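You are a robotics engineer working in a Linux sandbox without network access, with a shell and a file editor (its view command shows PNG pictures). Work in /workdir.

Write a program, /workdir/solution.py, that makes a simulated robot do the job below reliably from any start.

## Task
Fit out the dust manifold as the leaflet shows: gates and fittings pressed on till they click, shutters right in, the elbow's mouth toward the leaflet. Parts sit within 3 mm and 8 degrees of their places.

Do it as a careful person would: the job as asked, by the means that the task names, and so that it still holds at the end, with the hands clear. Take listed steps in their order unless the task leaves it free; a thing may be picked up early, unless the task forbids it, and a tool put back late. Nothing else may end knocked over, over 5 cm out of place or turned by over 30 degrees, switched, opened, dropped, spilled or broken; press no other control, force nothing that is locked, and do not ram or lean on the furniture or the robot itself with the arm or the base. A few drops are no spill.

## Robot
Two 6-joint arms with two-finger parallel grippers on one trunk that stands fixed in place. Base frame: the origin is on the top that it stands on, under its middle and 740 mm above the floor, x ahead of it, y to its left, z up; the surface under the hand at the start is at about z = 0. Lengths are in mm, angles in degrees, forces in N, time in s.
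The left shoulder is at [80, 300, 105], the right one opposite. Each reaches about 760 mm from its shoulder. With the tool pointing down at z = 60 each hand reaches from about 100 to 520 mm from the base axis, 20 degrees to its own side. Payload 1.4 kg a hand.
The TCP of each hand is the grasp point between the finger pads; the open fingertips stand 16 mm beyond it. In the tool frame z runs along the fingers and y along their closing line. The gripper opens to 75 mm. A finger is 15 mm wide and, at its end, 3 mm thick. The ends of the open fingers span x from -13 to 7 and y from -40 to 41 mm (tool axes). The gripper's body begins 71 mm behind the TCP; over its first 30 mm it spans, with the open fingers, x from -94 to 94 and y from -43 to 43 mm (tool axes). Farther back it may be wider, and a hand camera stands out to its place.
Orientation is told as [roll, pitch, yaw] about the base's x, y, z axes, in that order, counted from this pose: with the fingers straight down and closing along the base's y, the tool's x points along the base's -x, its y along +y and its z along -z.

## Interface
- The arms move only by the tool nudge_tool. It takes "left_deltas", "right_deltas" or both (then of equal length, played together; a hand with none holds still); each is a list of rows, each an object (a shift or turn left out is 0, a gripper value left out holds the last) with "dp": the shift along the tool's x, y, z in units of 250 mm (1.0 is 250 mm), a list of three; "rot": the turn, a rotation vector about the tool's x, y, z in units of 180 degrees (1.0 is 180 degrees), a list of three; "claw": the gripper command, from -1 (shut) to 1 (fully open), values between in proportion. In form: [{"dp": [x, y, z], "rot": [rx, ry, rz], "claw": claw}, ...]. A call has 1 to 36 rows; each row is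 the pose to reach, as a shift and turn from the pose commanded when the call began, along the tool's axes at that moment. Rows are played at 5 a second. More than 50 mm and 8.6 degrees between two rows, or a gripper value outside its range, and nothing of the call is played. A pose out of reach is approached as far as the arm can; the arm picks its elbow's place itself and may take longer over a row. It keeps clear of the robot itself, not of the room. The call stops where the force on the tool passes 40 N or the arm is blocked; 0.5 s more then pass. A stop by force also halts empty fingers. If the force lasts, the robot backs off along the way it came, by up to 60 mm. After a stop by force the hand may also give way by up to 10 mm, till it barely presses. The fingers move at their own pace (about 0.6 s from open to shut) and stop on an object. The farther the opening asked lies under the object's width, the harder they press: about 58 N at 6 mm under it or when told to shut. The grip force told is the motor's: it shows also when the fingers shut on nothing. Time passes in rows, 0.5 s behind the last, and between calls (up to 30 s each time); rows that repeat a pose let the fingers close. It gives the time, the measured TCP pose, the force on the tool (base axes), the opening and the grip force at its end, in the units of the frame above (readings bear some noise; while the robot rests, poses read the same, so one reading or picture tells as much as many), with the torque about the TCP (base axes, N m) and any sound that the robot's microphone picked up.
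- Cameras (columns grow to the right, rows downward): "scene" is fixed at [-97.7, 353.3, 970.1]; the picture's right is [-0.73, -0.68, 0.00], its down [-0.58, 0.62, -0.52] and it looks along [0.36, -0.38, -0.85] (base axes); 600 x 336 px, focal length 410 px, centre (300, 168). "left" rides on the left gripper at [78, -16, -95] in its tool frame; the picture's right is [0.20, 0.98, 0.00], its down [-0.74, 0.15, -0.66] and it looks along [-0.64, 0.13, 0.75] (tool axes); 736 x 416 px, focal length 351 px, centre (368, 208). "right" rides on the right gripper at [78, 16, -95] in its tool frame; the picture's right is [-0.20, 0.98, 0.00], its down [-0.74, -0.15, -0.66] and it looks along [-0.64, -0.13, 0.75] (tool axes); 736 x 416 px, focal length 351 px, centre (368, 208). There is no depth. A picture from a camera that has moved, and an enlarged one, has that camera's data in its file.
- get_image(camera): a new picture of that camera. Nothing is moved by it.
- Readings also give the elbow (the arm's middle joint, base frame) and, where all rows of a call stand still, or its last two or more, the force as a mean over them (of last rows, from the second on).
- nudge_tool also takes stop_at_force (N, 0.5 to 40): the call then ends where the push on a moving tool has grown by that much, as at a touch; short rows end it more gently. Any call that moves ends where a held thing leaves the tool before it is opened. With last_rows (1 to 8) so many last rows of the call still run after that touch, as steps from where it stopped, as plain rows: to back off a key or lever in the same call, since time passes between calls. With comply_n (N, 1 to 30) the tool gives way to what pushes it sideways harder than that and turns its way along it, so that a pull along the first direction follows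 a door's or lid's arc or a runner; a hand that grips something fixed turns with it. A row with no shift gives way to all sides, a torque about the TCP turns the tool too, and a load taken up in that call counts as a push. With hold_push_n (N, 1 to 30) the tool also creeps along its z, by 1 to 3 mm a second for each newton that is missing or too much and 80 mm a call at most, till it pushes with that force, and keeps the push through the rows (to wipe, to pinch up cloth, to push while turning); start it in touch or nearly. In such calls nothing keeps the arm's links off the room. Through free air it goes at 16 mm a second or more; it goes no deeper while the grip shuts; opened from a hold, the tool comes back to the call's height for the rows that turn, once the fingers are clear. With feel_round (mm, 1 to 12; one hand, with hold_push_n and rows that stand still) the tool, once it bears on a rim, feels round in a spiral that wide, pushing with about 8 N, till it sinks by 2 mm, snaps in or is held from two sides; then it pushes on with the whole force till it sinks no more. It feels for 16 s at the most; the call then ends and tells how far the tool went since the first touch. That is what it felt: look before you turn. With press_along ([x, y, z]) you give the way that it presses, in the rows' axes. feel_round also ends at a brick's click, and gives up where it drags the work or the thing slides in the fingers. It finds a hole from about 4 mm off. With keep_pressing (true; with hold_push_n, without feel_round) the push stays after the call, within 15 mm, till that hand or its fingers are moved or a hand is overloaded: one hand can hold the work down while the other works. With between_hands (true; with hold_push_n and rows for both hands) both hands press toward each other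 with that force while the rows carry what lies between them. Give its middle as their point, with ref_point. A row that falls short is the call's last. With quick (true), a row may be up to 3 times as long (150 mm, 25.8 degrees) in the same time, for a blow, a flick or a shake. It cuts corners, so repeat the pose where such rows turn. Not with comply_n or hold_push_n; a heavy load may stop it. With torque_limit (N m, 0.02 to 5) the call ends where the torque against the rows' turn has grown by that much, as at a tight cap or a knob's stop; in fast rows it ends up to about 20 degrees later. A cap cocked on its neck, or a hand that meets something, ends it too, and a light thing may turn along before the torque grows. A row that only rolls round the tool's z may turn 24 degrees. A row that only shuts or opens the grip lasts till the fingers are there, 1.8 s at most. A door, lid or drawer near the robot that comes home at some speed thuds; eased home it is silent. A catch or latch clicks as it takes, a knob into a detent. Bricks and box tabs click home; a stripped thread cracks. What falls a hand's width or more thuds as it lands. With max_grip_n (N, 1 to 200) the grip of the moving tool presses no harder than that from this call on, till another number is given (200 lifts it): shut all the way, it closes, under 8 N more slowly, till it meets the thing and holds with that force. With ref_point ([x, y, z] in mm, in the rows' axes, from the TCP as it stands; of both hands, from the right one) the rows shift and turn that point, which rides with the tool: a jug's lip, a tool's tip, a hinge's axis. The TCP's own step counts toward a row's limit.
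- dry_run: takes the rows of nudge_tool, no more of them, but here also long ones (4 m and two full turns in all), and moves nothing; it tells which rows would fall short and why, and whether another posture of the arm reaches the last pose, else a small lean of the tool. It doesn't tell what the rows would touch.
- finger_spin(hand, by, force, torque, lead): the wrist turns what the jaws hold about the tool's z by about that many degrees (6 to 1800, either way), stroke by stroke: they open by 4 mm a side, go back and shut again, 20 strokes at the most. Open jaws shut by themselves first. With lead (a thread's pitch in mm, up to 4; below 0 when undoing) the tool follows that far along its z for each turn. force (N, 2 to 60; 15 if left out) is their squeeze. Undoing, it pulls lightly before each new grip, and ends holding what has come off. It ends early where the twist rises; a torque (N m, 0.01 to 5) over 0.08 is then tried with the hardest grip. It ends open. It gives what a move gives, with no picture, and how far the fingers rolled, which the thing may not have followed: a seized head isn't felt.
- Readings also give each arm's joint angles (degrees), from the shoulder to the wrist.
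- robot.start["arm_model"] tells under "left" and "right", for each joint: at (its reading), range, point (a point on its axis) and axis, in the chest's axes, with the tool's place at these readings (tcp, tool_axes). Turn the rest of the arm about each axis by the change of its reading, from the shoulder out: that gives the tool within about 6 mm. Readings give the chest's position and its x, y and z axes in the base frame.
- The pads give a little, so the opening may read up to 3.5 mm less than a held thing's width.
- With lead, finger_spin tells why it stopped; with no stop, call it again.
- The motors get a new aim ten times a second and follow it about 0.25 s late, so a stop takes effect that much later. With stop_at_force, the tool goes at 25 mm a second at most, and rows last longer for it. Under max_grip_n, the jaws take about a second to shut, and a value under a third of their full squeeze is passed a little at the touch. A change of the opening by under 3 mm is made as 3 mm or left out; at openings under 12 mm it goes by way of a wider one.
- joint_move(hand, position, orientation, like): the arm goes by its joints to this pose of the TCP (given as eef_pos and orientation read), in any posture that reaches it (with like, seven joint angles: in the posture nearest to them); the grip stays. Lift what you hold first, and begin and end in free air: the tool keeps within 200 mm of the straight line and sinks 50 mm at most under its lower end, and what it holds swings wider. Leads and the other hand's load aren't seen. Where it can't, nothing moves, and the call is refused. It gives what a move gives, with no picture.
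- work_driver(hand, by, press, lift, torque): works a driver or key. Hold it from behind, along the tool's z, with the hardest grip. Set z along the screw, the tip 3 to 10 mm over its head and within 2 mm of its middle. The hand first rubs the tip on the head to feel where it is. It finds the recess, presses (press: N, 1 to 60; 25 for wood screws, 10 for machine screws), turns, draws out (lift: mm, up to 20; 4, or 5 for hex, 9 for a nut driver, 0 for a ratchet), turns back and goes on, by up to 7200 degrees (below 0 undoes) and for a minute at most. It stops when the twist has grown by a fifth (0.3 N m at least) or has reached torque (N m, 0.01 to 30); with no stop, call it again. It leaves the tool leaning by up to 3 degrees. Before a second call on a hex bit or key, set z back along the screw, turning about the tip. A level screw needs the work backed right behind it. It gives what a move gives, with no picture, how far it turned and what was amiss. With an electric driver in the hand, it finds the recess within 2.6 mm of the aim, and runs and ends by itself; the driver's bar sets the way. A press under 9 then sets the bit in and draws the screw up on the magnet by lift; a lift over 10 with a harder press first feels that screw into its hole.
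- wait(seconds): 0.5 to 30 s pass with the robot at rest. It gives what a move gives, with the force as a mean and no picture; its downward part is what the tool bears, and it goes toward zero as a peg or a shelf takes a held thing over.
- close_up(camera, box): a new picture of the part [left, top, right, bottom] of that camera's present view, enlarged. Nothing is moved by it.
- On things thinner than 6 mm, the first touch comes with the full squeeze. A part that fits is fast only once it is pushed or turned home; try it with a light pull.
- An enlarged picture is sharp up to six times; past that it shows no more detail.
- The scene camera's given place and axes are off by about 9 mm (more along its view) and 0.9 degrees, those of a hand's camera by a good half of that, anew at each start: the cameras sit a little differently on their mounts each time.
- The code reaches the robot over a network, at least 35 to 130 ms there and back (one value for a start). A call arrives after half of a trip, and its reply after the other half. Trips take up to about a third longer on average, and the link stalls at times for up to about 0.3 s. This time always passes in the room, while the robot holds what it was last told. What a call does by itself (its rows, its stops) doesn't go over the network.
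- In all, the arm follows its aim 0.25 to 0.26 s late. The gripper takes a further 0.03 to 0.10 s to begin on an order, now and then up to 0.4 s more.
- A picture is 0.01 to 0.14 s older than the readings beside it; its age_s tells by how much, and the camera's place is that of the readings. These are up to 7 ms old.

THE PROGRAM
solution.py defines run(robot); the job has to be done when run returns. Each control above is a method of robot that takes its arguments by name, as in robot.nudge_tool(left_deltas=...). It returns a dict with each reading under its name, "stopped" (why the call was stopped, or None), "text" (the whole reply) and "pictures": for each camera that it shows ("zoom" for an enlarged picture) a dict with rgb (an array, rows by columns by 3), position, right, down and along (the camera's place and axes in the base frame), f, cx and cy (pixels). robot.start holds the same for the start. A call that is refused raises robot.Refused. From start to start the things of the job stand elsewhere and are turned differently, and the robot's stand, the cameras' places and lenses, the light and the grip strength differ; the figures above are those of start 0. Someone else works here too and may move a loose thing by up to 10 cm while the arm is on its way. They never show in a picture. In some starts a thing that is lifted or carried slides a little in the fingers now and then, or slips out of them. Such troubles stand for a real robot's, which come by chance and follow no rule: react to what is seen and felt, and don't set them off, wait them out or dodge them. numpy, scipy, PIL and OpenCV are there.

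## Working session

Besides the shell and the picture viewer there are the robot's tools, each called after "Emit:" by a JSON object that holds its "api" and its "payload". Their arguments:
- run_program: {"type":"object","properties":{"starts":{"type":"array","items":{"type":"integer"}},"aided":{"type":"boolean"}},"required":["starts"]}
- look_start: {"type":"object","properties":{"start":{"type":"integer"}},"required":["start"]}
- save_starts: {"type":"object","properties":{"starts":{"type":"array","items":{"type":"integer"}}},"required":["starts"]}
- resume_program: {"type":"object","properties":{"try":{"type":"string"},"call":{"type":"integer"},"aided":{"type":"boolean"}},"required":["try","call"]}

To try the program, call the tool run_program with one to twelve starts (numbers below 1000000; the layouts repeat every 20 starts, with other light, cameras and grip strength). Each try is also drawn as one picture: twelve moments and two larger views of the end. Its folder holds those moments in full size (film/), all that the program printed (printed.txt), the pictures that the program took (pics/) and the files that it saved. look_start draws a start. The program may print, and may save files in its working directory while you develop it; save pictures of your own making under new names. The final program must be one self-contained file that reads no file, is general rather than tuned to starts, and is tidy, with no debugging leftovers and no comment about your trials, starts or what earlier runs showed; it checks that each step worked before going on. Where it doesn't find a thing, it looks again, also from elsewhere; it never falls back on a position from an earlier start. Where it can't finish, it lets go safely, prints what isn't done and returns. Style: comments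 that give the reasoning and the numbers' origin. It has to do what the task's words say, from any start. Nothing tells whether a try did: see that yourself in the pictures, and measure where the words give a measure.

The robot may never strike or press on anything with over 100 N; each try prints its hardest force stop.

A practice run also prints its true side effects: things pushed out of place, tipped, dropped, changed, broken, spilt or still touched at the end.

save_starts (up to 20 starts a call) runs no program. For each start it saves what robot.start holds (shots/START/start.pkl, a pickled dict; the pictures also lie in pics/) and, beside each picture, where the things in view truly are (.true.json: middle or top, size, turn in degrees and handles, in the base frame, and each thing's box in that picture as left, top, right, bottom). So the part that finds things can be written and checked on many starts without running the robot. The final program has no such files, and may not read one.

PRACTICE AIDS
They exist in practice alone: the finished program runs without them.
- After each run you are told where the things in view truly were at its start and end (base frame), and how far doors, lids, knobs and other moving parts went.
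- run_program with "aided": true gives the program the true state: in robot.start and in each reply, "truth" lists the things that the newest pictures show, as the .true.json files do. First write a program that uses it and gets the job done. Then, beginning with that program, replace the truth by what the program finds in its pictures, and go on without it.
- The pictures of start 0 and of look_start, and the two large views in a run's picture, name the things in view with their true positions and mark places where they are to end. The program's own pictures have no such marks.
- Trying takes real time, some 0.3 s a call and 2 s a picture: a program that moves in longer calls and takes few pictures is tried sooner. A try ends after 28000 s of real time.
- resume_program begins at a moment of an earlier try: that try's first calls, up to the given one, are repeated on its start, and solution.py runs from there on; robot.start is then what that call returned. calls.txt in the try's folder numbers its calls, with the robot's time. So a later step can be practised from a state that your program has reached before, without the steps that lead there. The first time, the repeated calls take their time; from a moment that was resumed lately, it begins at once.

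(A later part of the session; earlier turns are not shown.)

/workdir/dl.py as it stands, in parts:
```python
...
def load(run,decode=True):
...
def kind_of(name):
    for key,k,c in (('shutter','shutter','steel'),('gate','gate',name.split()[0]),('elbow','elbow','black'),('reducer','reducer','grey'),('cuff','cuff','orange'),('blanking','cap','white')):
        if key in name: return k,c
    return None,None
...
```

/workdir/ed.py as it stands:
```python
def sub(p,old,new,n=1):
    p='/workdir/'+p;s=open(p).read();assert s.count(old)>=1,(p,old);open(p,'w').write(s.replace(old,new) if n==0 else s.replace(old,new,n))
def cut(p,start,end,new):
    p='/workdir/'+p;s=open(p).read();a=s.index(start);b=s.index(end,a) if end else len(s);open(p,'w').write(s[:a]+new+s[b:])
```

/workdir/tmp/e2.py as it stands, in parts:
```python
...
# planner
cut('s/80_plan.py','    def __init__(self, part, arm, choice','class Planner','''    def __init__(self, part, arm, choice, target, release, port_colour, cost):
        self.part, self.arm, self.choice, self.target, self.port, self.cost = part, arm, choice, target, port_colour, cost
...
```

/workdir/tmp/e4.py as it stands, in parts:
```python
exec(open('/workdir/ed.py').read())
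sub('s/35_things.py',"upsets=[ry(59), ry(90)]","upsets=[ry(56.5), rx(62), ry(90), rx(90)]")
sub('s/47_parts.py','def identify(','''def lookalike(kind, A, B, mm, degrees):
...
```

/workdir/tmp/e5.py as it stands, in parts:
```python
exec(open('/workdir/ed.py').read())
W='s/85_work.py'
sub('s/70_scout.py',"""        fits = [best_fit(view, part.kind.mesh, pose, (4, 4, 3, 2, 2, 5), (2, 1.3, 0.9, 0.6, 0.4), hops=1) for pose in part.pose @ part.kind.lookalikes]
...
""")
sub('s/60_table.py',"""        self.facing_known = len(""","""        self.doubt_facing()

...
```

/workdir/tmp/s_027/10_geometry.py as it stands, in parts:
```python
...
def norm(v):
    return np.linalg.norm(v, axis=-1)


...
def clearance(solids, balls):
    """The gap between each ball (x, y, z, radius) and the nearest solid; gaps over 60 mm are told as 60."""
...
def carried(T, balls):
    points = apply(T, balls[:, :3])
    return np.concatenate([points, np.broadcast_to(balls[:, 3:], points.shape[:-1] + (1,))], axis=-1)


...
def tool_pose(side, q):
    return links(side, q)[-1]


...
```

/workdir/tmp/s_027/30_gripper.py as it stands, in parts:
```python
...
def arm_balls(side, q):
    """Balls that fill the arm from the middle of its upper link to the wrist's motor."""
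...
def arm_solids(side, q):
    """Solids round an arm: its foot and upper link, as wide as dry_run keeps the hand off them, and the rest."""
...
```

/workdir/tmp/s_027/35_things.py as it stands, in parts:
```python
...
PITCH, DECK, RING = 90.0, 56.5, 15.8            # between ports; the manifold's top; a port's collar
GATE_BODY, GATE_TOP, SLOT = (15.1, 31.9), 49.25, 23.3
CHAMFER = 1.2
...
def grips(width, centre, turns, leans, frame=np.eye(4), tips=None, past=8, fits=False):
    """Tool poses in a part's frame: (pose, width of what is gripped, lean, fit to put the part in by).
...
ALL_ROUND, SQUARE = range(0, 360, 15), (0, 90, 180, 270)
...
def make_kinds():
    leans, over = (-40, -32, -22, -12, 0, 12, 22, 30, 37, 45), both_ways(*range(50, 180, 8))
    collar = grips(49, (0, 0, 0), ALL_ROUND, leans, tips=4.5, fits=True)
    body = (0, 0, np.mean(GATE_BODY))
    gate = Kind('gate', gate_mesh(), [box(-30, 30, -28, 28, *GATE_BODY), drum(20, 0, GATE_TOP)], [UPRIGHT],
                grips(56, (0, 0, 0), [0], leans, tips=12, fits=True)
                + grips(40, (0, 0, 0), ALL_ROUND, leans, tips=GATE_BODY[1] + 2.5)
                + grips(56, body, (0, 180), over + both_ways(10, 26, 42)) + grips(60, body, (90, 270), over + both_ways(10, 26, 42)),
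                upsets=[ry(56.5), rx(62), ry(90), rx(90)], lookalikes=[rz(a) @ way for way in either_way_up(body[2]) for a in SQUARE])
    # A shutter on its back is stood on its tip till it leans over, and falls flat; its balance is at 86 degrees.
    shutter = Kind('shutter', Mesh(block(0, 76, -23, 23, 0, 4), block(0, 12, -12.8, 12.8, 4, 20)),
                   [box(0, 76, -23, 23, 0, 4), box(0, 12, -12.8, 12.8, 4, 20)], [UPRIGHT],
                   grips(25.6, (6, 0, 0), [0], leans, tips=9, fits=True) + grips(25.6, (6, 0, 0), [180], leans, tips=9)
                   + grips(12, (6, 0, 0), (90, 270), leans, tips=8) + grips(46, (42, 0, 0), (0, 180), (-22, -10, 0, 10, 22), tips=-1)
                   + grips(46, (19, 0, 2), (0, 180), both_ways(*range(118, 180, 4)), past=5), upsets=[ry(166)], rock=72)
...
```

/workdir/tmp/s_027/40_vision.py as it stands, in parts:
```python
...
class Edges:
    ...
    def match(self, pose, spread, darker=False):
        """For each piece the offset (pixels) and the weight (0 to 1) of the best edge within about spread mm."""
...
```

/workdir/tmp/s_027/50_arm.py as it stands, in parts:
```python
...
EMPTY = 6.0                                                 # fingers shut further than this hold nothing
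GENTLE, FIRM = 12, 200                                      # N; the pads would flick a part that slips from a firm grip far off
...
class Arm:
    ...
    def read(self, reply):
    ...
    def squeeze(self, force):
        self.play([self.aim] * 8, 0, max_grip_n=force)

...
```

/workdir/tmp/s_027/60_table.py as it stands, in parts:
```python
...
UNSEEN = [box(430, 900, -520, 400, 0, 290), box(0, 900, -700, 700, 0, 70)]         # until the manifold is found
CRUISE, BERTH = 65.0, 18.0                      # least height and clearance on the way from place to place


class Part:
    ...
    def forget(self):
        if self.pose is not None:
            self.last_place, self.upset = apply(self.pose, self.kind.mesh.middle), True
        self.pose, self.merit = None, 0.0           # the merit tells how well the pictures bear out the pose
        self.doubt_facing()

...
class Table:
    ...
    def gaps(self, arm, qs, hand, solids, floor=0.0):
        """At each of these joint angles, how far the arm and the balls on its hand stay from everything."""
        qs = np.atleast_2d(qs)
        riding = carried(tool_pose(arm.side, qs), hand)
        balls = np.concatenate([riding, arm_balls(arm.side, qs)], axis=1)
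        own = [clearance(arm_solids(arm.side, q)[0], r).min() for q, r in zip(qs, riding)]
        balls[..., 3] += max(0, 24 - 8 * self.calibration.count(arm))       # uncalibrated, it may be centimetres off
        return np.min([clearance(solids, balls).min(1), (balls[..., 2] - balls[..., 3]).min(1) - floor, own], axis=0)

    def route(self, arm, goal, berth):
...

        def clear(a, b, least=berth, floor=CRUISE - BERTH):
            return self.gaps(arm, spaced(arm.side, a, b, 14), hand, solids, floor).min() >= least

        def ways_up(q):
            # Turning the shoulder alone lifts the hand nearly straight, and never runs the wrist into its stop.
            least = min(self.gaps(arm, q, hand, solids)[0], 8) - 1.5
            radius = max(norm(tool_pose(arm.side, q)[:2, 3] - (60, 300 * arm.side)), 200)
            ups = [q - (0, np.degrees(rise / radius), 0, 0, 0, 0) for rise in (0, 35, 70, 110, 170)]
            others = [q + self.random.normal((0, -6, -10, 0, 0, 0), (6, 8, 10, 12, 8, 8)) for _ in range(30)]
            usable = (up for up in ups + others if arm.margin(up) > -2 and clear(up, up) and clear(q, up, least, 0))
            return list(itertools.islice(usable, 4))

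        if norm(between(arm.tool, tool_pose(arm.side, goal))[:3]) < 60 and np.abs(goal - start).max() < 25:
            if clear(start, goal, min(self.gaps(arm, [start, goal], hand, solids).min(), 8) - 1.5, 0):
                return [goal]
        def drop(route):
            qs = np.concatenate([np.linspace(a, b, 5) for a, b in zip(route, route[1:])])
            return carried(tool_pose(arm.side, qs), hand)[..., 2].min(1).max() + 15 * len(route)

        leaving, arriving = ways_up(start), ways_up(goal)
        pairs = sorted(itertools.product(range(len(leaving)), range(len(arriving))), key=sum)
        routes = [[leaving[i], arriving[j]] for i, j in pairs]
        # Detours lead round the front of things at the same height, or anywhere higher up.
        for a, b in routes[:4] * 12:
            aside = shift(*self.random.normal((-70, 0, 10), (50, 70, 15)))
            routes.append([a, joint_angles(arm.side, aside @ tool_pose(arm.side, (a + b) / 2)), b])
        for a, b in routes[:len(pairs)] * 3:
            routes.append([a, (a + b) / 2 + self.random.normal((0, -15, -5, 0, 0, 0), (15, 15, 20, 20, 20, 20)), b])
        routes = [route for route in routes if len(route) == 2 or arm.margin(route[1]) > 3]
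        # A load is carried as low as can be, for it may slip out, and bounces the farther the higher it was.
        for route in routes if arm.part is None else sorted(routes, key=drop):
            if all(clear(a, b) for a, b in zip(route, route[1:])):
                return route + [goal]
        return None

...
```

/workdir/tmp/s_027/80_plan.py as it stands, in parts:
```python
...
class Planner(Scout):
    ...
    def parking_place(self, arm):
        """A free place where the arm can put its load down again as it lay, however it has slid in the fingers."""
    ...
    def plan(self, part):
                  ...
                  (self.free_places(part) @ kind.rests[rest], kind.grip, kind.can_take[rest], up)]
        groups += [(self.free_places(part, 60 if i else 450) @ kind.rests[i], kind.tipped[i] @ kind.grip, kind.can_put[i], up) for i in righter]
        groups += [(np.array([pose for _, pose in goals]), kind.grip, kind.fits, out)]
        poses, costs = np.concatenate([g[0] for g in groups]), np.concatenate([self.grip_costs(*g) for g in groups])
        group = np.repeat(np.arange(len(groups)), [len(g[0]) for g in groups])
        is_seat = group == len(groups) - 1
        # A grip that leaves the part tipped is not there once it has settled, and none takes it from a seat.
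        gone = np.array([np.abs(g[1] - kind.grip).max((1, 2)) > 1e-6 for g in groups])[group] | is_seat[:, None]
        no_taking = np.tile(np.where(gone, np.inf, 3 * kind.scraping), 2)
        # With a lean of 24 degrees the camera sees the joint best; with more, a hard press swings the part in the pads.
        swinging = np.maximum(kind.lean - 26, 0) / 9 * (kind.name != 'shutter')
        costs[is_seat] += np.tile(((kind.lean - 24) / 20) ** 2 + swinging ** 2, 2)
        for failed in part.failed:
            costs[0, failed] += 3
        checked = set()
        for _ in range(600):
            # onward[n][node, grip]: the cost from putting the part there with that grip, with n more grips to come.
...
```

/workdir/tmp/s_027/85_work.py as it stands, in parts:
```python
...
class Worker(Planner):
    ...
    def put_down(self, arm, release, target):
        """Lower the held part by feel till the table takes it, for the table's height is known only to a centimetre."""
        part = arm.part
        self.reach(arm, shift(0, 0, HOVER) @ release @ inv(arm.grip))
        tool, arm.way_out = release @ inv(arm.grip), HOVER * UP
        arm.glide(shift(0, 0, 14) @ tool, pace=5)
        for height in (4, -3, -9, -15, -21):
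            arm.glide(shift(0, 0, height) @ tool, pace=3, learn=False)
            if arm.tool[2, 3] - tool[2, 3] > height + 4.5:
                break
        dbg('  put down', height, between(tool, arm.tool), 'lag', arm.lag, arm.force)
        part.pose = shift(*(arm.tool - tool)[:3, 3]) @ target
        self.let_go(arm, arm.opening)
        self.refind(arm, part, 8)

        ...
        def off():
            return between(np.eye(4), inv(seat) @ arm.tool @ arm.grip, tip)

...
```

```bash
cd /workdir && export OMP_NUM_THREADS=1 OPENBLAS_NUM_THREADS=1; cat > tmp/t83.py <<'E'
exec(open('/workdir/dl.py').read())
import re
for d in sorted(glob.glob('runs/'+sys.argv[1])):
    run=os.path.basename(d);L=load(run,False);heads=[];n0=0
    for l in open(d+'/debug.txt'):
        m=re.match(r'\s*\[(\d+)\]',l)
        if m: n0=int(m[1])
        if l.startswith('=='): heads.append((n0,' '.join(l.split()[1:3])))
    shut=[n for n,name,kw,r in L if name=='nudge_tool' and any(v[0].get('claw')==-1 for k,v in kw.items() if 'deltas' in k)]
    last={}
    for n,name,kw,r in L:
        for t in r.get('truth') or []:
            k,c=kind_of(t['name'])
            if not k or k=='shutter': continue
            p=np.array(t['centre'])
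            if t['name'] in last and norm(p-last[t['name']][1])>10:
                n1=last[t['name']][0]
                owners={[h for m,h in heads if m<=s][-1] for s in shut if n1-25<=s<=n}
                if f'{c} {k}' not in owners: print(run,t['name'],n1,n,last[t['name']][1],p,[(m,h) for m,h in heads if n1-30<=m<=n+5][:4])
            last[t['name']]=(n,p)
E
python3 tmp/t83.py '02[347]*' | cut -c1-230
```

```text
023_start35 black elbow 700 701 [497. 391.  23.] [509. 383.  28.] [(694, 'black elbow'), (704, 'black elbow')]
023_start35 black elbow 703 704 [509. 383.  28.] [501. 391.  23.] [(694, 'black elbow'), (704, 'black elbow')]
023_start37 blue blast gate 79 85 [330.  58.  25.] [401.  79.  25.] []
023_start41 yellow blast gate 174 175 [470.  -6. 115.] [469.  -6. 102.] []
023_start41 yellow blast gate 177 178 [468. -10. 106.] [469.  -4.  89.] [(183, 'green gate')]
023_start41 green blast gate 252 253 [468. -97. 105.] [470. -95.  83.] []
023_start43 red blast gate 268 269 [419. 135. 103.] [416. 129. 117.] []
023_start43 red blast gate 269 270 [416. 129. 117.] [420. 135.  84.] [(275, 'green gate')]
023_start44 red blast gate 165 166 [450. 123.  95.] [442. 124. 103.] []
023_start44 red blast gate 172 173 [443. 124. 100.] [434. 129. 110.] []
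023_start44 red blast gate 173 174 [434. 129. 110.] [ 272. -220.  183.] []
023_start44 red blast gate 174 175 [ 272. -220.  183.] [ 280. -220.   31.] []
023_start45 ribbed hose cuff 96 97 [129. 140.  27.] [185. 151.  27.] [(89, 'green gate')]
023_start45 green blast gate 115 116 [ 230. -169.   25.] [ 241. -171.   25.] [(89, 'green gate')]
023_start45 ribbed hose cuff 382 383 [186. 152.  29.] [192. 162.  34.] [(365, 'yellow gate')]
023_start45 ribbed hose cuff 450 451 [184. 157.  24.] [188. 168.  29.] [(430, 'blue gate')]
023_start45 ribbed hose cuff 451 452 [188. 168.  29.] [167. 128.  24.] [(430, 'blue gate')]
023_start45 blue blast gate 498 499 [ 369. -132.  101.] [ 370. -126.  119.] []
023_start45 blue blast gate 499 500 [ 370. -126.  119.] [ 367. -130.  102.] []
023_start45 blue blast gate 500 501 [ 367. -130.  102.] [ 373. -127.  120.] []
023_start45 blue blast gate 501 502 [ 373. -127.  120.] [ 369. -130.  102.] []
023_start45 blue blast gate 504 505 [ 369. -130.  111.] [ 378. -124.   97.] []
023_start45 blue blast gate 506 507 [ 376. -125.   97.] [ 373. -128.  123.] []
023_start45 blue blast gate 507 508 [ 373. -128.  123.] [ 369. -130.  101.] []
023_start45 blue blast gate 509 510 [ 369. -130.  101.] [ 370. -127.  115.] []
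023_start45 blue blast gate 510 511 [ 370. -127.  115.] [ 377. -124.   97.] []
023_start45 blue blast gate 512 513 [ 374. -126.   97.] [ 373. -127.  120.] []
023_start45 blue blast gate 513 514 [ 373. -127.  120.] [ 370. -129.  102.] []
023_start45 blue blast gate 514 515 [ 370. -129.  102.] [ 373. -130.  122.] []
023_start45 blue blast gate 515 516 [ 373. -130.  122.] [ 369. -130.  102.] []
023_start45 blue blast gate 517 518 [ 369. -130.  102.] [ 371. -129.  115.] []
023_start45 blue blast gate 518 519 [ 371. -129.  115.] [ 377. -126.   97.] []
023_start45 blue blast gate 520 521 [ 375. -127.   97.] [ 373. -127.  122.] []
023_start45 blue blast gate 521 522 [ 373. -127.  122.] [ 369. -131.  102.] []
023_start45 blue blast gate 523 524 [ 369. -131.  102.] [ 372. -127.  116.] []
023_start45 blue blast gate 524 525 [ 372. -127.  116.] [ 377. -124.   97.] []
023_start45 blue blast gate 526 527 [ 374. -126.   97.] [ 369. -126.  119.] []
023_start45 blue blast gate 527 528 [ 369. -126.  119.] [ 368. -130.  102.] []
023_start45 blue blast gate 529 530 [ 369. -130.  102.] [ 372. -129.  117.] []
023_start45 blue blast gate 530 531 [ 372. -129.  117.] [ 376. -124.   97.] []
023_start45 blue blast gate 533 534 [ 374. -124.   97.] [ 374. -124.  125.] []
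023_start45 blue blast gate 534 535 [ 374. -124.  125.] [ 371. -126.  163.] []
023_start45 blue blast gate 535 536 [ 371. -126.  163.] [240. -17. 166.] []
023_start45 blue blast gate 536 537 [240. -17. 166.] [240. -17.  57.] []
023_start45 blue blast gate 537 538 [240. -17.  57.] [243. -17.  41.] []
023_start45 blue blast gate 538 539 [243. -17.  41.] [242. -17.  31.] []
023_start46 yellow blast gate 150 151 [472.  93. 114.] [470.  95.  85.] []
023_start50 yellow blast gate 62 63 [300. 127.  25.] [271. 173.  25.] [(44, 'red gate')]
023_start56 green blast gate 148 149 [ 470. -295.  114.] [ 470. -295.   83.] [(154, 'blue gate')]
023_start56 blue blast gate 211 212 [ 468. -383.  112.] [ 470. -385.   84.] [(217, 'yellow gate')]
023_start58 green blast gate 222 223 [465.  10. 109.] [470.   5.  84.] []
023_start58 blue blast gate 299 300 [464. -90.  99.] [465. -88. 112.] []
023_start58 blue blast gate 300 301 [465. -88. 112.] [467. -90.  99.] []
023_start58 blue blast gate 301 302 [467. -90.  99.] [465. -88. 116.] []
023_start58 blue blast gate 302 303 [465. -88. 116.] [466. -88.  99.] []
023_start58 blue blast gate 303 304 [466. -88.  99.] [465. -90. 115.] []
023_start58 blue blast gate 304 305 [465. -90. 115.] [466. -90.  99.] []
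023_start58 blue blast gate 305 306 [466. -90.  99.] [465. -88. 113.] []
023_start58 blue blast gate 306 307 [465. -88. 113.] [466. -89.  99.] []
023_start58 blue blast gate 309 310 [464. -89. 107.] [474. -86.  99.] []
023_start58 blue blast gate 311 312 [470. -87.  99.] [463. -90. 113.] []
023_start58 blue blast gate 312 313 [463. -90. 113.] [465. -89.  99.] []
023_start58 blue blast gate 323 324 [473. -91.  97.] [467. -83.  99.] []
023_start58 blue blast gate 326 327 [470. -84. 100.] [470. -85.  84.] []
023_start58 blue blast gate 327 328 [470. -85.  84.] [469. -84. 110.] []
023_start58 blue blast gate 328 329 [469. -84. 110.] [469. -85.  94.] []
023_start58 blue blast gate 329 330 [469. -85.  94.] [468. -84. 113.] []
023_start58 blue blast gate 330 331 [468. -84. 113.] [469. -85.  97.] []
023_start58 blue blast gate 332 333 [469. -85.  97.] [469. -84. 107.] []
023_start58 blue blast gate 333 334 [469. -84. 107.] [470. -85.  86.] []
023_start59 green blast gate 301 302 [470.   4. 110.] [470.   5.  83.] [(307, 'steel shutter')]
023_start59 blanking cap 1218 1219 [468. -85. 122.] [467. -85. 132.] []
023_start59 blanking cap 1219 1220 [467. -85. 132.] [470. -86. 122.] []
023_start59 blanking cap 1220 1221 [470. -86. 122.] [468. -85. 132.] []
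023_start59 blanking cap 1222 1223 [469. -84. 123.] [469. -85. 133.] []
023_start59 blanking cap 1226 1227 [469. -85. 135.] [468. -86. 123.] []
023_start59 blanking cap 1229 1230 [468. -86. 122.] [468. -84. 135.] []
023_start59 blanking cap 1230 1231 [468. -84. 135.] [469. -85. 125.] []
023_start59 blanking cap 1232 1233 [468. -84. 133.] [469. -84. 123.] []
023_start59 blanking cap 1235 1236 [466. -86. 128.] [470. -86. 103.] [(1241, 'orange cuff')]
023_start59 black elbow 1288 1289 [450. 325.  23.] [453. 314.  26.] [(1282, 'black elbow'), (1292, 'grey reducer')]
023_start59 grey reducer 1390 1391 [477.  90. 172.] [474.  93. 153.] []
023_start59 grey reducer 1391 1392 [474.  93. 153.] [477.  90. 172.] []
023_start59 grey reducer 1392 1393 [477.  90. 172.] [475.  95. 152.] []
023_start59 grey reducer 1393 1394 [475.  95. 152.] [476.  92. 167.] []
023_start59 grey reducer 1394 1395 [476.  92. 167.] [475.  93. 151.] []
023_start59 grey reducer 1395 1396 [475.  93. 151.] [476.  91. 171.] []
023_start59 grey reducer 1396 1397 [476.  91. 171.] [475.  93. 151.] []
023_start59 grey reducer 1398 1399 [475.  93. 151.] [477.  91. 170.] []
023_start59 grey reducer 1399 1400 [477.  91. 170.] [476.  92. 151.] []
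023_start59 grey reducer 1400 1401 [476.  92. 151.] [476.  91. 171.] []
023_start59 grey reducer 1401 1402 [476.  91. 171.] [474.  92. 155.] []
023_start59 grey reducer 1402 1403 [474.  92. 155.] [475.  92. 172.] []
023_start59 grey reducer 1403 1404 [475.  92. 172.] [475.  91. 151.] []
023_start59 grey reducer 1404 1405 [475.  91. 151.] [476.  91. 172.] []
023_start59 grey reducer 1405 1406 [476.  91. 172.] [475.  92. 155.] []
023_start59 grey reducer 1407 1408 [475.  92. 155.] [476.  91. 170.] []
023_start59 grey reducer 1408 1409 [476.  91. 170.] [476.  93. 154.] []
023_start59 grey reducer 1409 1410 [476.  93. 154.] [477.  91. 172.] []
023_start59 grey reducer 1410 1411 [477.  91. 172.] [476.  91. 154.] []
023_start59 grey reducer 1411 1412 [476.  91. 154.] [476.  92. 172.] []
023_start59 grey reducer 1412 1413 [476.  92. 172.] [476.  92. 155.] []
023_start59 grey reducer 1413 1414 [476.  92. 155.] [475.  91. 171.] []
023_start59 grey reducer 1414 1415 [475.  91. 171.] [475.  93. 154.] []
023_start59 grey reducer 1416 1417 [475.  93. 154.] [474.  91. 169.] []
023_start59 grey reducer 1417 1418 [474.  91. 169.] [475.  94. 153.] []
023_start59 grey reducer 1418 1419 [475.  94. 153.] [476.  92. 170.] []
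023_start59 grey reducer 1419 1420 [476.  92. 170.] [475.  92. 151.] []
023_start59 grey reducer 1420 1421 [475.  92. 151.] [476.  92. 171.] []
023_start59 grey reducer 1421 1422 [476.  92. 171.] [475.  93. 153.] []
023_start59 grey reducer 1422 1423 [475.  93. 153.] [475.  91. 172.] []
023_start59 grey reducer 1423 1424 [475.  91. 172.] [476.  93. 152.] []
023_start59 grey reducer 1425 1426 [476.  93. 152.] [475.  91. 169.] []
023_start59 grey reducer 1426 1427 [475.  91. 169.] [475.  92. 152.] []
023_start59 grey reducer 1427 1428 [475.  92. 152.] [476.  90. 174.] []
023_start59 grey reducer 1428 1429 [476.  90. 174.] [476.  92. 154.] []
023_start59 grey reducer 1429 1430 [476.  92. 154.] [476.  91. 168.] []
023_start59 grey reducer 1430 1431 [476.  91. 168.] [475.  92. 151.] []
023_start59 grey reducer 1431 1432 [475.  92. 151.] [476.  92. 171.] []
023_start59 grey reducer 1432 1433 [476.  92. 171.] [476.  93. 152.] []
023_start59 grey reducer 1434 1435 [476.  93. 152.] [340.  77. 136.] []
023_start59 grey reducer 1435 1436 [340.  77. 136.] [346.  76.  74.] []
023_start59 grey reducer 1436 1437 [346.  76.  74.] [337.  77.  45.] []
023_start59 grey reducer 1437 1438 [337.  77.  45.] [340.  80.  32.] [(1443, 'grey reducer')]
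023_start59 grey reducer 1440 1441 [346.  83.  37.] [355.  84.  31.] [(1443, 'grey reducer')]
023_start59 grey reducer 1478 1479 [478.  99. 162.] [472.  93. 145.] []
023_start59 grey reducer 1479 1480 [472.  93. 145.] [477.  95. 161.] []
023_start59 grey reducer 1480 1481 [477.  95. 161.] [472.  94. 146.] []
023_start59 grey reducer 1481 1482 [472.  94. 146.] [477.  96. 159.] []
023_start59 grey reducer 1482 1483 [477.  96. 159.] [471.  94. 146.] []
023_start59 grey reducer 1483 1484 [471.  94. 146.] [477.  96. 160.] []
023_start59 grey reducer 1484 1485 [477.  96. 160.] [472.  94. 147.] []
023_start59 grey reducer 1486 1487 [472.  94. 147.] [477.  97. 158.] []
023_start59 grey reducer 1487 1488 [477.  97. 158.] [472.  94. 147.] []
023_start59 grey reducer 1488 1489 [472.  94. 147.] [479.  96. 159.] []
023_start59 grey reducer 1489 1490 [479.  96. 159.] [472.  94. 145.] []
023_start59 grey reducer 1490 1491 [472.  94. 145.] [476.  96. 161.] []
023_start59 grey reducer 1491 1492 [476.  96. 161.] [471.  92. 147.] []
023_start59 grey reducer 1492 1493 [471.  92. 147.] [478.  97. 162.] []
023_start59 grey reducer 1493 1494 [478.  97. 162.] [472.  94. 146.] []
023_start59 grey reducer 1495 1496 [472.  94. 146.] [477.  96. 160.] []
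023_start59 grey reducer 1496 1497 [477.  96. 160.] [473.  95. 146.] []
023_start59 grey reducer 1497 1498 [473.  95. 146.] [479.  96. 160.] []
023_start59 grey reducer 1498 1499 [479.  96. 160.] [472.  96. 146.] []
023_start59 grey reducer 1499 1500 [472.  96. 146.] [479.  97. 157.] []
023_start59 grey reducer 1500 1501 [479.  97. 157.] [472.  94. 144.] []
023_start59 grey reducer 1501 1502 [472.  94. 144.] [477.  97. 157.] []
023_start59 grey reducer 1502 1503 [477.  97. 157.] [474.  94. 147.] []
023_start59 grey reducer 1504 1505 [474.  94. 147.] [478.  96. 163.] []
023_start59 grey reducer 1505 1506 [478.  96. 163.] [473.  93. 147.] []
023_start59 grey reducer 1506 1507 [473.  93. 147.] [477.  96. 157.] []
023_start59 grey reducer 1507 1508 [477.  96. 157.] [472.  94. 146.] []
023_start59 grey reducer 1508 1509 [472.  94. 146.] [478.  96. 161.] []
023_start59 grey reducer 1509 1510 [478.  96. 161.] [473.  95. 147.] []
023_start59 grey reducer 1510 1511 [473.  95. 147.] [479.  96. 161.] []
023_start59 grey reducer 1511 1512 [479.  96. 161.] [473.  94. 149.] []
023_start59 grey reducer 1513 1514 [473.  94. 149.] [477.  98. 161.] []
023_start59 grey reducer 1514 1515 [477.  98. 161.] [473.  94. 148.] []
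023_start59 grey reducer 1515 1516 [473.  94. 148.] [477.  97. 160.] []
023_start59 grey reducer 1516 1517 [477.  97. 160.] [472.  94. 147.] []
023_start59 grey reducer 1517 1518 [472.  94. 147.] [478.  96. 160.] []
023_start59 grey reducer 1518 1519 [478.  96. 160.] [473.  94. 148.] []
023_start59 grey reducer 1519 1520 [473.  94. 148.] [476.  97. 160.] []
023_start59 grey reducer 1520 1521 [476.  97. 160.] [471.  94. 148.] []
023_start59 grey reducer 1522 1523 [471.  94. 148.] [318.  95. 162.] []
023_start59 grey reducer 1523 1524 [318.  95. 162.] [324.  90.  64.] []
023_start59 grey reducer 1524 1525 [324.  90.  64.] [316.  96.  34.] []
023_start59 grey reducer 1568 1569 [475.  91. 166.] [476.  92. 154.] []
023_start59 grey reducer 1569 1570 [476.  92. 154.] [475.  90. 170.] []
023_start59 grey reducer 1570 1571 [475.  90. 170.] [477.  92. 155.] []
023_start59 grey reducer 1571 1572 [477.  92. 155.] [473.  90. 166.] []
023_start59 grey reducer 1572 1573 [473.  90. 166.] [476.  92. 155.] []
023_start59 grey reducer 1573 1574 [476.  92. 155.] [474.  89. 166.] []
023_start59 grey reducer 1574 1575 [474.  89. 166.] [475.  92. 156.] []
023_start59 grey reducer 1577 1578 [472.  91. 163.] [473.  93. 150.] []
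023_start59 grey reducer 1578 1579 [473.  93. 150.] [473.  91. 165.] []
023_start59 grey reducer 1579 1580 [473.  91. 165.] [474.  93. 152.] []
023_start59 grey reducer 1580 1581 [474.  93. 152.] [473.  91. 166.] []
023_start59 grey reducer 1581 1582 [473.  91. 166.] [476.  92. 154.] []
023_start59 grey reducer 1582 1583 [476.  92. 154.] [475.  90. 168.] []
023_start59 grey reducer 1583 1584 [475.  90. 168.] [476.  93. 155.] []
023_start59 grey reducer 1585 1586 [476.  93. 155.] [473.  91. 165.] []
023_start59 grey reducer 1586 1587 [473.  91. 165.] [475.  93. 153.] []
023_start59 grey reducer 1587 1588 [475.  93. 153.] [472.  92. 165.] []
023_start59 grey reducer 1588 1589 [472.  92. 165.] [474.  92. 152.] []
023_start59 grey reducer 1589 1590 [474.  92. 152.] [474.  90. 169.] []
023_start59 grey reducer 1590 1591 [474.  90. 169.] [476.  91. 156.] []
023_start59 grey reducer 1591 1592 [476.  91. 156.] [474.  91. 169.] []
023_start59 grey reducer 1592 1593 [474.  91. 169.] [477.  93. 155.] []
023_start59 grey reducer 1594 1595 [477.  93. 155.] [473.  92. 165.] []
023_start59 grey reducer 1595 1596 [473.  92. 165.] [475.  93. 152.] []
023_start59 grey reducer 1596 1597 [475.  93. 152.] [472.  91. 166.] []
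023_start59 grey reducer 1597 1598 [472.  91. 166.] [475.  93. 152.] []
023_start59 grey reducer 1598 1599 [475.  93. 152.] [472.  91. 165.] []
023_start59 grey reducer 1599 1600 [472.  91. 165.] [473.  94. 150.] []
023_start59 grey reducer 1600 1601 [473.  94. 150.] [473.  92. 166.] []
023_start59 grey reducer 1601 1602 [473.  92. 166.] [475.  93. 151.] []
023_start59 grey reducer 1603 1604 [475.  93. 151.] [472.  89. 164.] []
023_start59 grey reducer 1605 1606 [474.  91. 155.] [471.  89. 168.] []
023_start59 grey reducer 1606 1607 [471.  89. 168.] [475.  91. 154.] []
< truncated lines 201-238 >
...93. 151.] [477.  95. 167.] []
023_start59 grey reducer 1690 1691 [477.  95. 167.] [475.  92. 154.] []
023_start59 grey reducer 1692 1693 [475.  92. 154.] [475.  95. 166.] []
023_start59 grey reducer 1693 1694 [475.  95. 166.] [475.  92. 153.] []
023_start59 grey reducer 1695 1696 [476.  95. 162.] [476.  93. 152.] []
023_start59 grey reducer 1696 1697 [476.  93. 152.] [475.  96. 163.] []
023_start59 grey reducer 1697 1698 [475.  96. 163.] [475.  93. 152.] []
023_start59 grey reducer 1698 1699 [475.  93. 152.] [476.  97. 164.] []
023_start59 grey reducer 1699 1700 [476.  97. 164.] [474.  94. 150.] []
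023_start59 grey reducer 1701 1702 [474.  94. 150.] [334.  58. 129.] []
023_start59 grey reducer 1702 1703 [334.  58. 129.] [334.  57.  66.] []
023_start59 grey reducer 1703 1704 [334.  57.  66.] [331.  60.  38.] []
023_start59 grey reducer 1745 1746 [464. 103. 163.] [474.  90. 155.] []
023_start59 grey reducer 1746 1747 [474.  90. 155.] [477.  97. 163.] []
023_start59 grey reducer 1747 1748 [477.  97. 163.] [476.  92. 153.] []
023_start59 grey reducer 1748 1749 [476.  92. 153.] [479.  95. 165.] []
023_start59 grey reducer 1749 1750 [479.  95. 165.] [474.  93. 153.] []
023_start59 grey reducer 1750 1751 [474.  93. 153.] [478.  96. 162.] []
023_start59 grey reducer 1751 1752 [478.  96. 162.] [475.  93. 151.] []
023_start59 grey reducer 1753 1754 [475.  93. 151.] [478.  97. 164.] []
023_start59 grey reducer 1754 1755 [478.  97. 164.] [474.  92. 150.] []
023_start59 grey reducer 1755 1756 [474.  92. 150.] [477.  97. 165.] []
023_start59 grey reducer 1756 1757 [477.  97. 165.] [474.  92. 152.] []
023_start59 grey reducer 1757 1758 [474.  92. 152.] [476.  97. 163.] []
023_start59 grey reducer 1758 1759 [476.  97. 163.] [474.  93. 150.] []
023_start59 grey reducer 1759 1760 [474.  93. 150.] [479.  98. 162.] []
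023_start59 grey reducer 1760 1761 [479.  98. 162.] [476.  93. 149.] []
023_start59 grey reducer 1762 1763 [476.  93. 149.] [478.  99. 164.] []
023_start59 grey reducer 1763 1764 [478.  99. 164.] [474.  93. 151.] []
023_start59 grey reducer 1764 1765 [474.  93. 151.] [476.  98. 163.] []
023_start59 grey reducer 1765 1766 [476.  98. 163.] [474.  92. 151.] []
023_start59 grey reducer 1766 1767 [474.  92. 151.] [476.  95. 162.] []
023_start59 grey reducer 1767 1768 [476.  95. 162.] [473.  94. 149.] []
023_start59 grey reducer 1768 1769 [473.  94. 149.] [475.  95. 164.] []
023_start59 grey reducer 1769 1770 [475.  95. 164.] [475.  94. 149.] []
023_start59 grey reducer 1771 1772 [475.  94. 150.] [477.  97. 163.] []
023_start59 grey reducer 1772 1773 [477.  97. 163.] [473.  94. 149.] []
023_start59 grey reducer 1773 1774 [473.  94. 149.] [477.  99. 161.] []
023_start59 grey reducer 1774 1775 [477.  99. 161.] [473.  93. 150.] []
023_start59 grey reducer 1775 1776 [473.  93. 150.] [478.  97. 165.] []
023_start59 grey reducer 1776 1777 [478.  97. 165.] [475.  92. 152.] []
023_start59 grey reducer 1777 1778 [475.  92. 152.] [476.  97. 163.] []
023_start59 grey reducer 1778 1779 [476.  97. 163.] [475.  93. 152.] []
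023_start59 grey reducer 1780 1781 [475.  93. 152.] [479.  97. 163.] []
023_start59 grey reducer 1781 1782 [479.  97. 163.] [474.  92. 150.] []
023_start59 grey reducer 1782 1783 [474.  92. 150.] [477.  96. 163.] []
023_start59 grey reducer 1783 1784 [477.  96. 163.] [475.  94. 151.] []
023_start59 grey reducer 1784 1785 [475.  94. 151.] [476.  99. 160.] []
023_start59 grey reducer 1785 1786 [476.  99. 160.] [475.  92. 150.] []
023_start59 grey reducer 1786 1787 [475.  92. 150.] [477.  97. 163.] []
023_start59 grey reducer 1787 1788 [477.  97. 163.] [474.  93. 151.] []
023_start59 grey reducer 1789 1790 [474.  93. 151.] [469.  94. 187.] []
023_start59 grey reducer 1790 1791 [469.  94. 187.] [334.  -9. 168.] []
023_start59 grey reducer 1791 1792 [334.  -9. 168.] [335. -13.  64.] []
023_start59 grey reducer 1792 1793 [335. -13.  64.] [333. -11.  34.] []
023_start59 grey reducer 1861 1862 [476.  96. 162.] [475.  93. 152.] []
023_start59 grey reducer 1862 1863 [475.  93. 152.] [476.  97. 162.] []
023_start59 grey reducer 1863 1864 [476.  97. 162.] [474.  91. 152.] []
023_start59 grey reducer 1864 1865 [474.  91. 152.] [476.  98. 162.] []
023_start59 grey reducer 1865 1866 [476.  98. 162.] [475.  93. 151.] []
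023_start59 grey reducer 1866 1867 [475.  93. 151.] [476.  95. 162.] []
023_start59 grey reducer 1867 1868 [476.  95. 162.] [473.  92. 148.] []
023_start59 grey reducer 1869 1870 [473.  92. 148.] [476.  95. 164.] []
023_start59 grey reducer 1870 1871 [476.  95. 164.] [474.  93. 151.] []
023_start59 grey reducer 1871 1872 [474.  93. 151.] [475.  97. 164.] []
023_start59 grey reducer 1872 1873 [475.  97. 164.] [474.  93. 152.] []
023_start59 grey reducer 1873 1874 [474.  93. 152.] [476.  96. 163.] []
023_start59 grey reducer 1874 1875 [476.  96. 163.] [476.  93. 152.] []
023_start59 grey reducer 1875 1876 [476.  93. 152.] [477.  94. 166.] []
023_start59 grey reducer 1876 1877 [477.  94. 166.] [474.  93. 155.] []
023_start59 grey reducer 1879 1880 [475.  96. 164.] [475.  92. 150.] []
023_start59 grey reducer 1880 1881 [475.  92. 150.] [476.  95. 166.] []
023_start59 grey reducer 1881 1882 [476.  95. 166.] [475.  93. 152.] []
023_start59 grey reducer 1882 1883 [475.  93. 152.] [477. 100. 163.] []
023_start59 grey reducer 1883 1884 [477. 100. 163.] [475.  93. 151.] []
023_start59 grey reducer 1884 1885 [475.  93. 151.] [476.  97. 162.] []
023_start59 grey reducer 1885 1886 [476.  97. 162.] [474.  93. 152.] []
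023_start59 grey reducer 1887 1888 [474.  93. 152.] [479.  96. 164.] []
023_start59 grey reducer 1888 1889 [479.  96. 164.] [477.  93. 154.] []
023_start59 grey reducer 1889 1890 [477.  93. 154.] [477.  98. 166.] []
023_start59 grey reducer 1890 1891 [477.  98. 166.] [477.  93. 154.] []
023_start59 grey reducer 1891 1892 [477.  93. 154.] [479.  97. 166.] []
023_start59 grey reducer 1892 1893 [479.  97. 166.] [476.  91. 155.] []
023_start59 grey reducer 1893 1894 [476.  91. 155.] [477.  98. 163.] []
023_start59 grey reducer 1894 1895 [477.  98. 163.] [476.  94. 152.] []
023_start59 grey reducer 1896 1897 [476.  94. 152.] [475.  97. 162.] []
023_start59 grey reducer 1897 1898 [475.  97. 162.] [475.  93. 152.] []
023_start59 grey reducer 1898 1899 [475.  93. 152.] [478.  99. 163.] []
023_start59 grey reducer 1899 1900 [478.  99. 163.] [474.  92. 152.] []
023_start59 grey reducer 1900 1901 [474.  92. 152.] [477.  97. 165.] []
023_start59 grey reducer 1901 1902 [477.  97. 165.] [476.  93. 153.] []
023_start59 grey reducer 1902 1903 [476.  93. 153.] [477.  95. 166.] []
023_start59 grey reducer 1903 1904 [477.  95. 166.] [477.  91. 155.] []
023_start59 grey reducer 1905 1906 [477.  91. 155.] [342. 111. 131.] []
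023_start59 grey reducer 1906 1907 [342. 111. 131.] [341. 109.  71.] []
023_start59 grey reducer 1907 1908 [341. 109.  71.] [337. 112.  40.] []
023_start59 grey reducer 1950 1951 [473.  91. 164.] [476.  93. 152.] []
023_start59 grey reducer 1951 1952 [476.  93. 152.] [473.  91. 164.] []
023_start59 grey reducer 1952 1953 [473.  91. 164.] [475.  93. 154.] []
023_start59 grey reducer 1953 1954 [475.  93. 154.] [474.  91. 164.] []
023_start59 grey reducer 1955 1956 [477.  92. 155.] [475.  91. 167.] []
023_start59 grey reducer 1956 1957 [475.  91. 167.] [477.  93. 154.] []
023_start59 grey reducer 1958 1959 [477.  93. 154.] [474.  91. 164.] []
023_start59 grey reducer 1959 1960 [474.  91. 164.] [473.  91. 152.] []
023_start59 grey reducer 1960 1961 [473.  91. 152.] [472.  90. 163.] []
023_start59 grey reducer 1961 1962 [472.  90. 163.] [474.  92. 151.] []
023_start59 grey reducer 1962 1963 [474.  92. 151.] [474.  91. 166.] []
023_start59 grey reducer 1963 1964 [474.  91. 166.] [476.  93. 154.] []
023_start59 grey reducer 1964 1965 [476.  93. 154.] [473.  92. 164.] []
023_start59 grey reducer 1965 1966 [473.  92. 164.] [475.  94. 150.] []
023_start59 grey reducer 1967 1968 [475.  94. 150.] [473.  92. 161.] []
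023_start59 grey reducer 1968 1969 [473.  92. 161.] [475.  93. 151.] []
023_start59 grey reducer 1969 1970 [475.  93. 151.] [474.  91. 166.] []
023_start59 grey reducer 1970 1971 [474.  91. 166.] [476.  93. 153.] []
023_start59 grey reducer 1971 1972 [476.  93. 153.] [474.  91. 163.] []
023_start59 grey reducer 1972 1973 [474.  91. 163.] [475.  93. 151.] []
023_start59 grey reducer 1973 1974 [475.  93. 151.] [472.  91. 163.] []
023_start59 grey reducer 1974 1975 [472.  91. 163.] [474.  91. 150.] []
023_start59 grey reducer 1976 1977 [474.  91. 150.] [473.  89. 163.] []
023_start59 grey reducer 1977 1978 [473.  89. 163.] [473.  92. 151.] []
023_start59 grey reducer 1978 1979 [473.  92. 151.] [474.  90. 164.] []
023_start59 grey reducer 1979 1980 [474.  90. 164.] [477.  92. 154.] []
023_start59 grey reducer 1980 1981 [477.  92. 154.] [474.  90. 165.] []
023_start59 grey reducer 1981 1982 [474.  90. 165.] [476.  92. 154.] []
023_start59 grey reducer 1982 1983 [476.  92. 154.] [474.  90. 167.] []
023_start59 grey reducer 1983 1984 [474.  90. 167.] [476.  91. 156.] []
023_start59 grey reducer 1986 1987 [473.  91. 163.] [475.  92. 153.] []
023_start59 grey reducer 1987 1988 [475.  92. 153.] [473.  90. 164.] []
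023_start59 grey reducer 1988 1989 [473.  90. 164.] [476.  91. 152.] []
023_start59 grey reducer 1989 1990 [476.  91. 152.] [474.  90. 165.] []
023_start59 grey reducer 1990 1991 [474.  90. 165.] [475.  92. 153.] []
023_start59 grey reducer 1991 1992 [475.  92. 153.] [473.  91. 164.] []
023_start59 grey reducer 1992 1993 [473.  91. 164.] [475.  93. 153.] []
023_start59 grey reducer 1994 1995 [475.  93. 153.] [343.  68. 130.] []
023_start59 grey reducer 1995 1996 [343.  68. 130.] [343.  70.  68.] []
023_start59 grey reducer 1996 1997 [343.  70.  68.] [340.  70.  40.] []
023_start59 grey reducer 2040 2041 [475.  94. 165.] [476.  92. 155.] []
023_start59 grey reducer 2041 2042 [476.  92. 155.] [475.  95. 166.] []
023_start59 grey reducer 2042 2043 [475.  95. 166.] [476.  92. 154.] []
023_start59 grey reducer 2043 2044 [476.  92. 154.] [477.  96. 165.] []
023_start59 grey reducer 2044 2045 [477.  96. 165.] [477.  93. 153.] []
023_start59 grey reducer 2045 2046 [477.  93. 153.] [477.  97. 165.] []
023_start59 grey reducer 2046 2047 [477.  97. 165.] [477.  92. 155.] []
023_start59 grey reducer 2048 2049 [477.  92. 155.] [476.  95. 165.] []
023_start59 grey reducer 2051 2052 [476.  96. 165.] [476.  92. 155.] []
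023_start59 grey reducer 2052 2053 [476.  92. 155.] [477.  95. 167.] []
023_start59 grey reducer 2053 2054 [477.  95. 167.] [476.  92. 153.] []
023_start59 grey reducer 2054 2055 [476.  92. 153.] [476.  94. 166.] []
023_start59 grey reducer 2055 2056 [476.  94. 166.] [476.  92. 153.] []
023_start59 grey reducer 2057 2058 [476.  92. 153.] [476.  95. 163.] []
023_start59 grey reducer 2059 2060 [475.  93. 154.] [476.  95. 167.] []
023_start59 grey reducer 2060 2061 [476.  95. 167.] [476.  91. 155.] []
023_start59 grey reducer 2061 2062 [476.  91. 155.] [477.  96. 167.] []
023_start59 grey reducer 2062 2063 [477.  96. 167.] [476.  93. 153.] []
023_start59 grey reducer 2063 2064 [476.  93. 153.] [477.  96. 165.] []
023_start59 grey reducer 2064 2065 [477.  96. 165.] [476.  92. 155.] []
023_start59 grey reducer 2067 2068 [475.  96. 163.] [476.  91. 153.] []
023_start59 grey reducer 2068 2069 [476.  91. 153.] [476.  94. 166.] []
023_start59 grey reducer 2069 2070 [476.  94. 166.] [476.  92. 154.] []
023_start59 grey reducer 2070 2071 [476.  92. 154.] [477.  95. 168.] []
023_start59 grey reducer 2071 2072 [477.  95. 168.] [475.  92. 154.] []
023_start59 grey reducer 2072 2073 [475.  92. 154.] [475.  96. 164.] []
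023_start59 grey reducer 2075 2076 [476.  92. 155.] [475.  95. 169.] []
023_start59 grey reducer 2076 2077 [475.  95. 169.] [475.  92. 156.] []
023_start59 grey reducer 2077 2078 [475.  92. 156.] [477.  96. 166.] []
023_start59 grey reducer 2078 2079 [477.  96. 166.] [476.  93. 151.] []
023_start59 grey reducer 2079 2080 [476.  93. 151.] [476.  96. 164.] []
023_start59 grey reducer 2080 2081 [476.  96. 164.] [476.  93. 153.] []
023_start59 grey reducer 2081 2082 [476.  93. 153.] [478.  95. 166.] []
023_start59 grey reducer 2082 2083 [478.  95. 166.] [477.  91. 155.] []
023_start59 grey reducer 2084 2085 [477.  91. 155.] [341.  65. 136.] []
023_start59 grey reducer 2085 2086 [341.  65. 136.] [342.  65.  70.] []
023_start59 grey reducer 2086 2087 [342.  65.  70.] [340.  66.  41.] []
023_start59 grey reducer 2090 2091 [346.  67.  38.] [357.  65.  31.] []
024_start37 yellow blast gate 129 130 [384. -67.  25.] [ 361. -107.   25.] [(127, 'blue gate')]
024_start41 yellow blast gate 112 113 [467.  -4. 119.] [467.  -3. 104.] []
024_start41 yellow blast gate 113 114 [467.  -3. 104.] [469.  -7. 115.] []
024_start41 yellow blast gate 116 117 [468.  -7. 113.] [467.  -5. 103.] []
024_start41 yellow blast gate 117 118 [467.  -5. 103.] [468.  -5. 114.] []
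024_start41 yellow blast gate 121 122 [471.  -2. 111.] [469.  -5.  86.] [(127, 'red gate')]
024_start41 green blast gate 228 229 [468. -95. 105.] [470. -95.  83.] [(234, 'blue gate')]
024_start42 blue blast gate 163 164 [469. -85. 103.] [470. -85.  84.] []
024_start45 green blast gate 68 69 [ 228. -167.   25.] [ 168. -241.   25.] []
024_start45 red blast gate 148 149 [367. 131. 103.] [370. 135.  83.] []
024_start46 blue blast gate 182 183 [449. 322.  25.] [508. 320.  25.] [(179, 'blue gate'), (187, 'blue gate')]
024_start56 green blast gate 525 526 [ 470. -295.   82.] [ 464. -295.  156.] []
024_start56 ribbed hose cuff 525 526 [ 470. -295.  116.] [ 458. -295.  190.] []
024_start56 green blast gate 526 527 [ 464. -295.  156.] [ 338. -267.   84.] []
024_start56 ribbed hose cuff 526 527 [ 458. -295.  190.] [ 329. -269.  117.] []
024_start56 green blast gate 527 528 [ 338. -267.   84.] [ 335. -269.   26.] []
024_start56 ribbed hose cuff 527 528 [ 329. -269.  117.] [ 333. -270.   60.] []
024_start56 ribbed hose cuff 542 543 [ 334. -271.   61.] [ 343. -267.   59.] [(534, 'orange cuff')]
024_start56 ribbed hose cuff 545 546 [ 344. -267.   59.] [ 333. -272.   62.] [(534, 'orange cuff'), (550, 'white cap')]
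024_start56 ribbed hose cuff 1187 1188 [ 352. -260.   59.] [ 357. -246.   62.] [(1161, 'orange cuff'), (1183, 'orange cuff')]
024_start58 green blast gate 388 389 [346. -51.  25.] [342. -35.  30.] [(382, 'green gate')]
024_start59 grey reducer 455 456 [ 567. -287.   21.] [ 593. -328.   21.] []
024_start59 grey reducer 456 457 [ 593. -328.   21.] [ 666. -348.   21.] []
024_start59 grey reducer 457 458 [ 666. -348.   21.] [ 711. -322.   20.] []
027_start13 green blast gate 145 146 [ 376. -329.   25.] [ 330. -292.   25.] [(143, 'green gate')]
027_start16 red blast gate 28 29 [ 378. -280.   25.] [ 358. -232.   25.] []
027_start42 red blast gate 64 65 [339. -58.  25.] [258. -99.  25.] []
027_start58 red blast gate 64 65 [346. -65.  25.] [296. -73.  25.] []
027_start59 blue blast gate 117 118 [239. 195.  25.] [155. 245.  25.] [(113, 'blue gate')]
```

```bash
cd /workdir && export OMP_NUM_THREADS=1 OPENBLAS_NUM_THREADS=1; cp s/60_table.py tmp/60_old.py; cat > tmp/e.py <<'E'
exec(open('/workdir/ed.py').read())
sub('s/85_work.py','''        part = arm.part
        if part is not None and arm.opening < EMPTY:
            part.pose, arm.part = arm.tool @ arm.grip, None
            part.forget()
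        elif part is not None:
            place = self.parking_place(arm)
            self.put_down(arm, place, place)
''','''        part = arm.part
        if part is None:
            return
        arm.squeeze(GENTLE)
        if arm.opening < EMPTY:
            part.pose, arm.part = arm.tool @ arm.grip, None
            part.forget()
        else:
            place = self.parking_place(arm)
            self.put_down(arm, place, place)
''')
sub('s/60_table.py','''        own = [clearance(arm_solids(arm.side, q)[0], r).min() for q, r in zip(qs, riding)]
''','''        # The robot keeps the hand off its own arm by the readings, so there has to be room by those too.
        own = [min(clearance(arm_solids(arm.side, each)[0], carried(tool_pose(arm.side, each), hand)).min() for each in (q, q - arm.offset))
               for q in qs]
''')
sub('s/60_table.py','''        riding = carried(tool_pose(arm.side, qs), hand)
        balls = np.concatenate([riding, arm_balls(arm.side, qs)], axis=1)
''','''        balls = np.concatenate([carried(tool_pose(arm.side, qs), hand), arm_balls(arm.side, qs)], axis=1)
''')
sub('s/60_table.py','''CRUISE, BERTH = 65.0, 18.0                      # least height and clearance on the way from place to place
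''','''CRUISE, BERTH = 65.0, 18.0                      # least height and clearance on the way from place to place
LADEN = 25.0                                    # least height with a load, which may slip out and should not fall far
''')
sub('s/60_table.py','''        def clear(a, b, least=berth, floor=CRUISE - BERTH):''','''        def clear(a, b, least=berth, floor=CRUISE - BERTH if arm.part is None else LADEN - berth):''')
sub('s/60_table.py','''            return list(itertools.islice(usable, 4))

''','''            return list(itertools.islice(usable, 5))

        def height(route):
            qs = np.concatenate([np.linspace(a, b, 5) for a, b in zip(route, route[1:])])
            lowest = carried(tool_pose(arm.side, qs), hand)[..., 2].min(1)
            return (lowest.max() + lowest.mean()) / 2 + 15 * len(route)

''')
cut('s/60_table.py','        def drop(route):','        leaving, arriving','')
sub('s/60_table.py','routes[:4] * 12','routes[:6] * 8')
sub('s/60_table.py','''        # A load is carried as low as can be, for it may slip out, and bounces the farther the higher it was.
        for route in routes if arm.part is None else sorted(routes, key=drop):''','''        for route in routes if arm.part is None else sorted(routes, key=height):''')
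sub('s/80_plan.py','''        no_taking = np.tile(np.where(gone, np.inf, 3 * kind.scraping), 2)''','''        # Fingertips on the table may catch, and a gate that slips from its collar is spun and skips far off.
        no_taking = np.tile(np.where(gone, np.inf, 3 * kind.scraping + 2.5 * (kind.width == GATE_COLLAR)), 2)''')
sub('s/35_things.py','GATE_BODY, GATE_TOP, SLOT = (15.1, 31.9), 49.25, 23.3','GATE_BODY, GATE_TOP, GATE_COLLAR, SLOT = (15.1, 31.9), 49.25, 40, 23.3')
sub('s/35_things.py','+ grips(40, (0, 0, 0), ALL_ROUND','+ grips(GATE_COLLAR, (0, 0, 0), ALL_ROUND')
E
python3 tmp/e.py; python3 tmp/t80.py 027_start13 027_start42 027_start16 2>&1 | tail -70 | cut -c1-120 | awk 'NR%3==0 || /^\[/'
```

```text
027_start42 98 green gate None [ 95.4   0.2 184.8  37.1   0.2  81.9]
027_start42 154 blue gate None [ 78.6   0.2 408.8  40.8   0.3 341.7]
027_start42 259 green gate None [ 72.1   0.3 310.3  36.    0.3 165.3]
027_start42 353 steel shutter green [ 88.8   0.2 401.5  78.5   0.3 330.7]
027_start42 434 steel shutter yellow [112.3   0.2 456.3  93.7   0.8 441.2]
027_start42 469 white cap blue [133.7   0.2 374.9 127.7   0.5 359.7]
027_start42 507 orange cuff green [133.1   0.3 558.  157.6   0.7 504.1]
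027_start42 559 orange cuff None [119.1   1.8 778.5 138.8   4.  841.9]
027_start42 651 orange cuff None [192.1   3.  911.1 195.5   3.6 883.3]
027_start42 746 orange cuff None [ 176.2    2.4  901.3  197.6    4.1 1069.5]
027_start42 831 orange cuff green [127.3   0.5 363.3 127.    0.7 324. ]
027_start16 134 yellow gate None [ 82.8   0.3 323.   65.    0.2 150.8]
027_start16 214 red gate red [ 93.2   0.1 332.   93.2   0.2 332. ]
027_start16 312 steel shutter None [ 88.    0.1 170.   36.    0.2  64.3]
027_start16 394 steel shutter None [144.9   0.6 410.   91.8   0.9 270.7]
027_start16 490 white cap None [ 76.6   0.2 530.8  69.2   0.3 725.9]
027_start16 501 white cap None [ 72.7   0.1 284.9  54.1   0.2 223.5]
027_start16 546 white cap None [ 77.    0.1 247.   60.7   0.1 213.4]
027_start16 569 white cap None [ 87.1   0.2 616.3  61.8   0.2 551.6]
027_start16 589 white cap None [ 85.7   0.2 597.   60.5   0.2 532.6]
027_start16 638 white cap blue [135.    0.7 491.9 130.7   0.7 458.5]
027_start16 722 grey reducer None [ 233.4    3.5 1164.2  304.     5.1 1250.1]
027_start16 813 grey reducer yellow [127.9   0.2 286.2 131.2   0.5 319.5]
[116.41   0.71 488.12  97.89   0.97 454.1 ] [166.96   2.73 935.02 158.04   3.58 882.99]
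```

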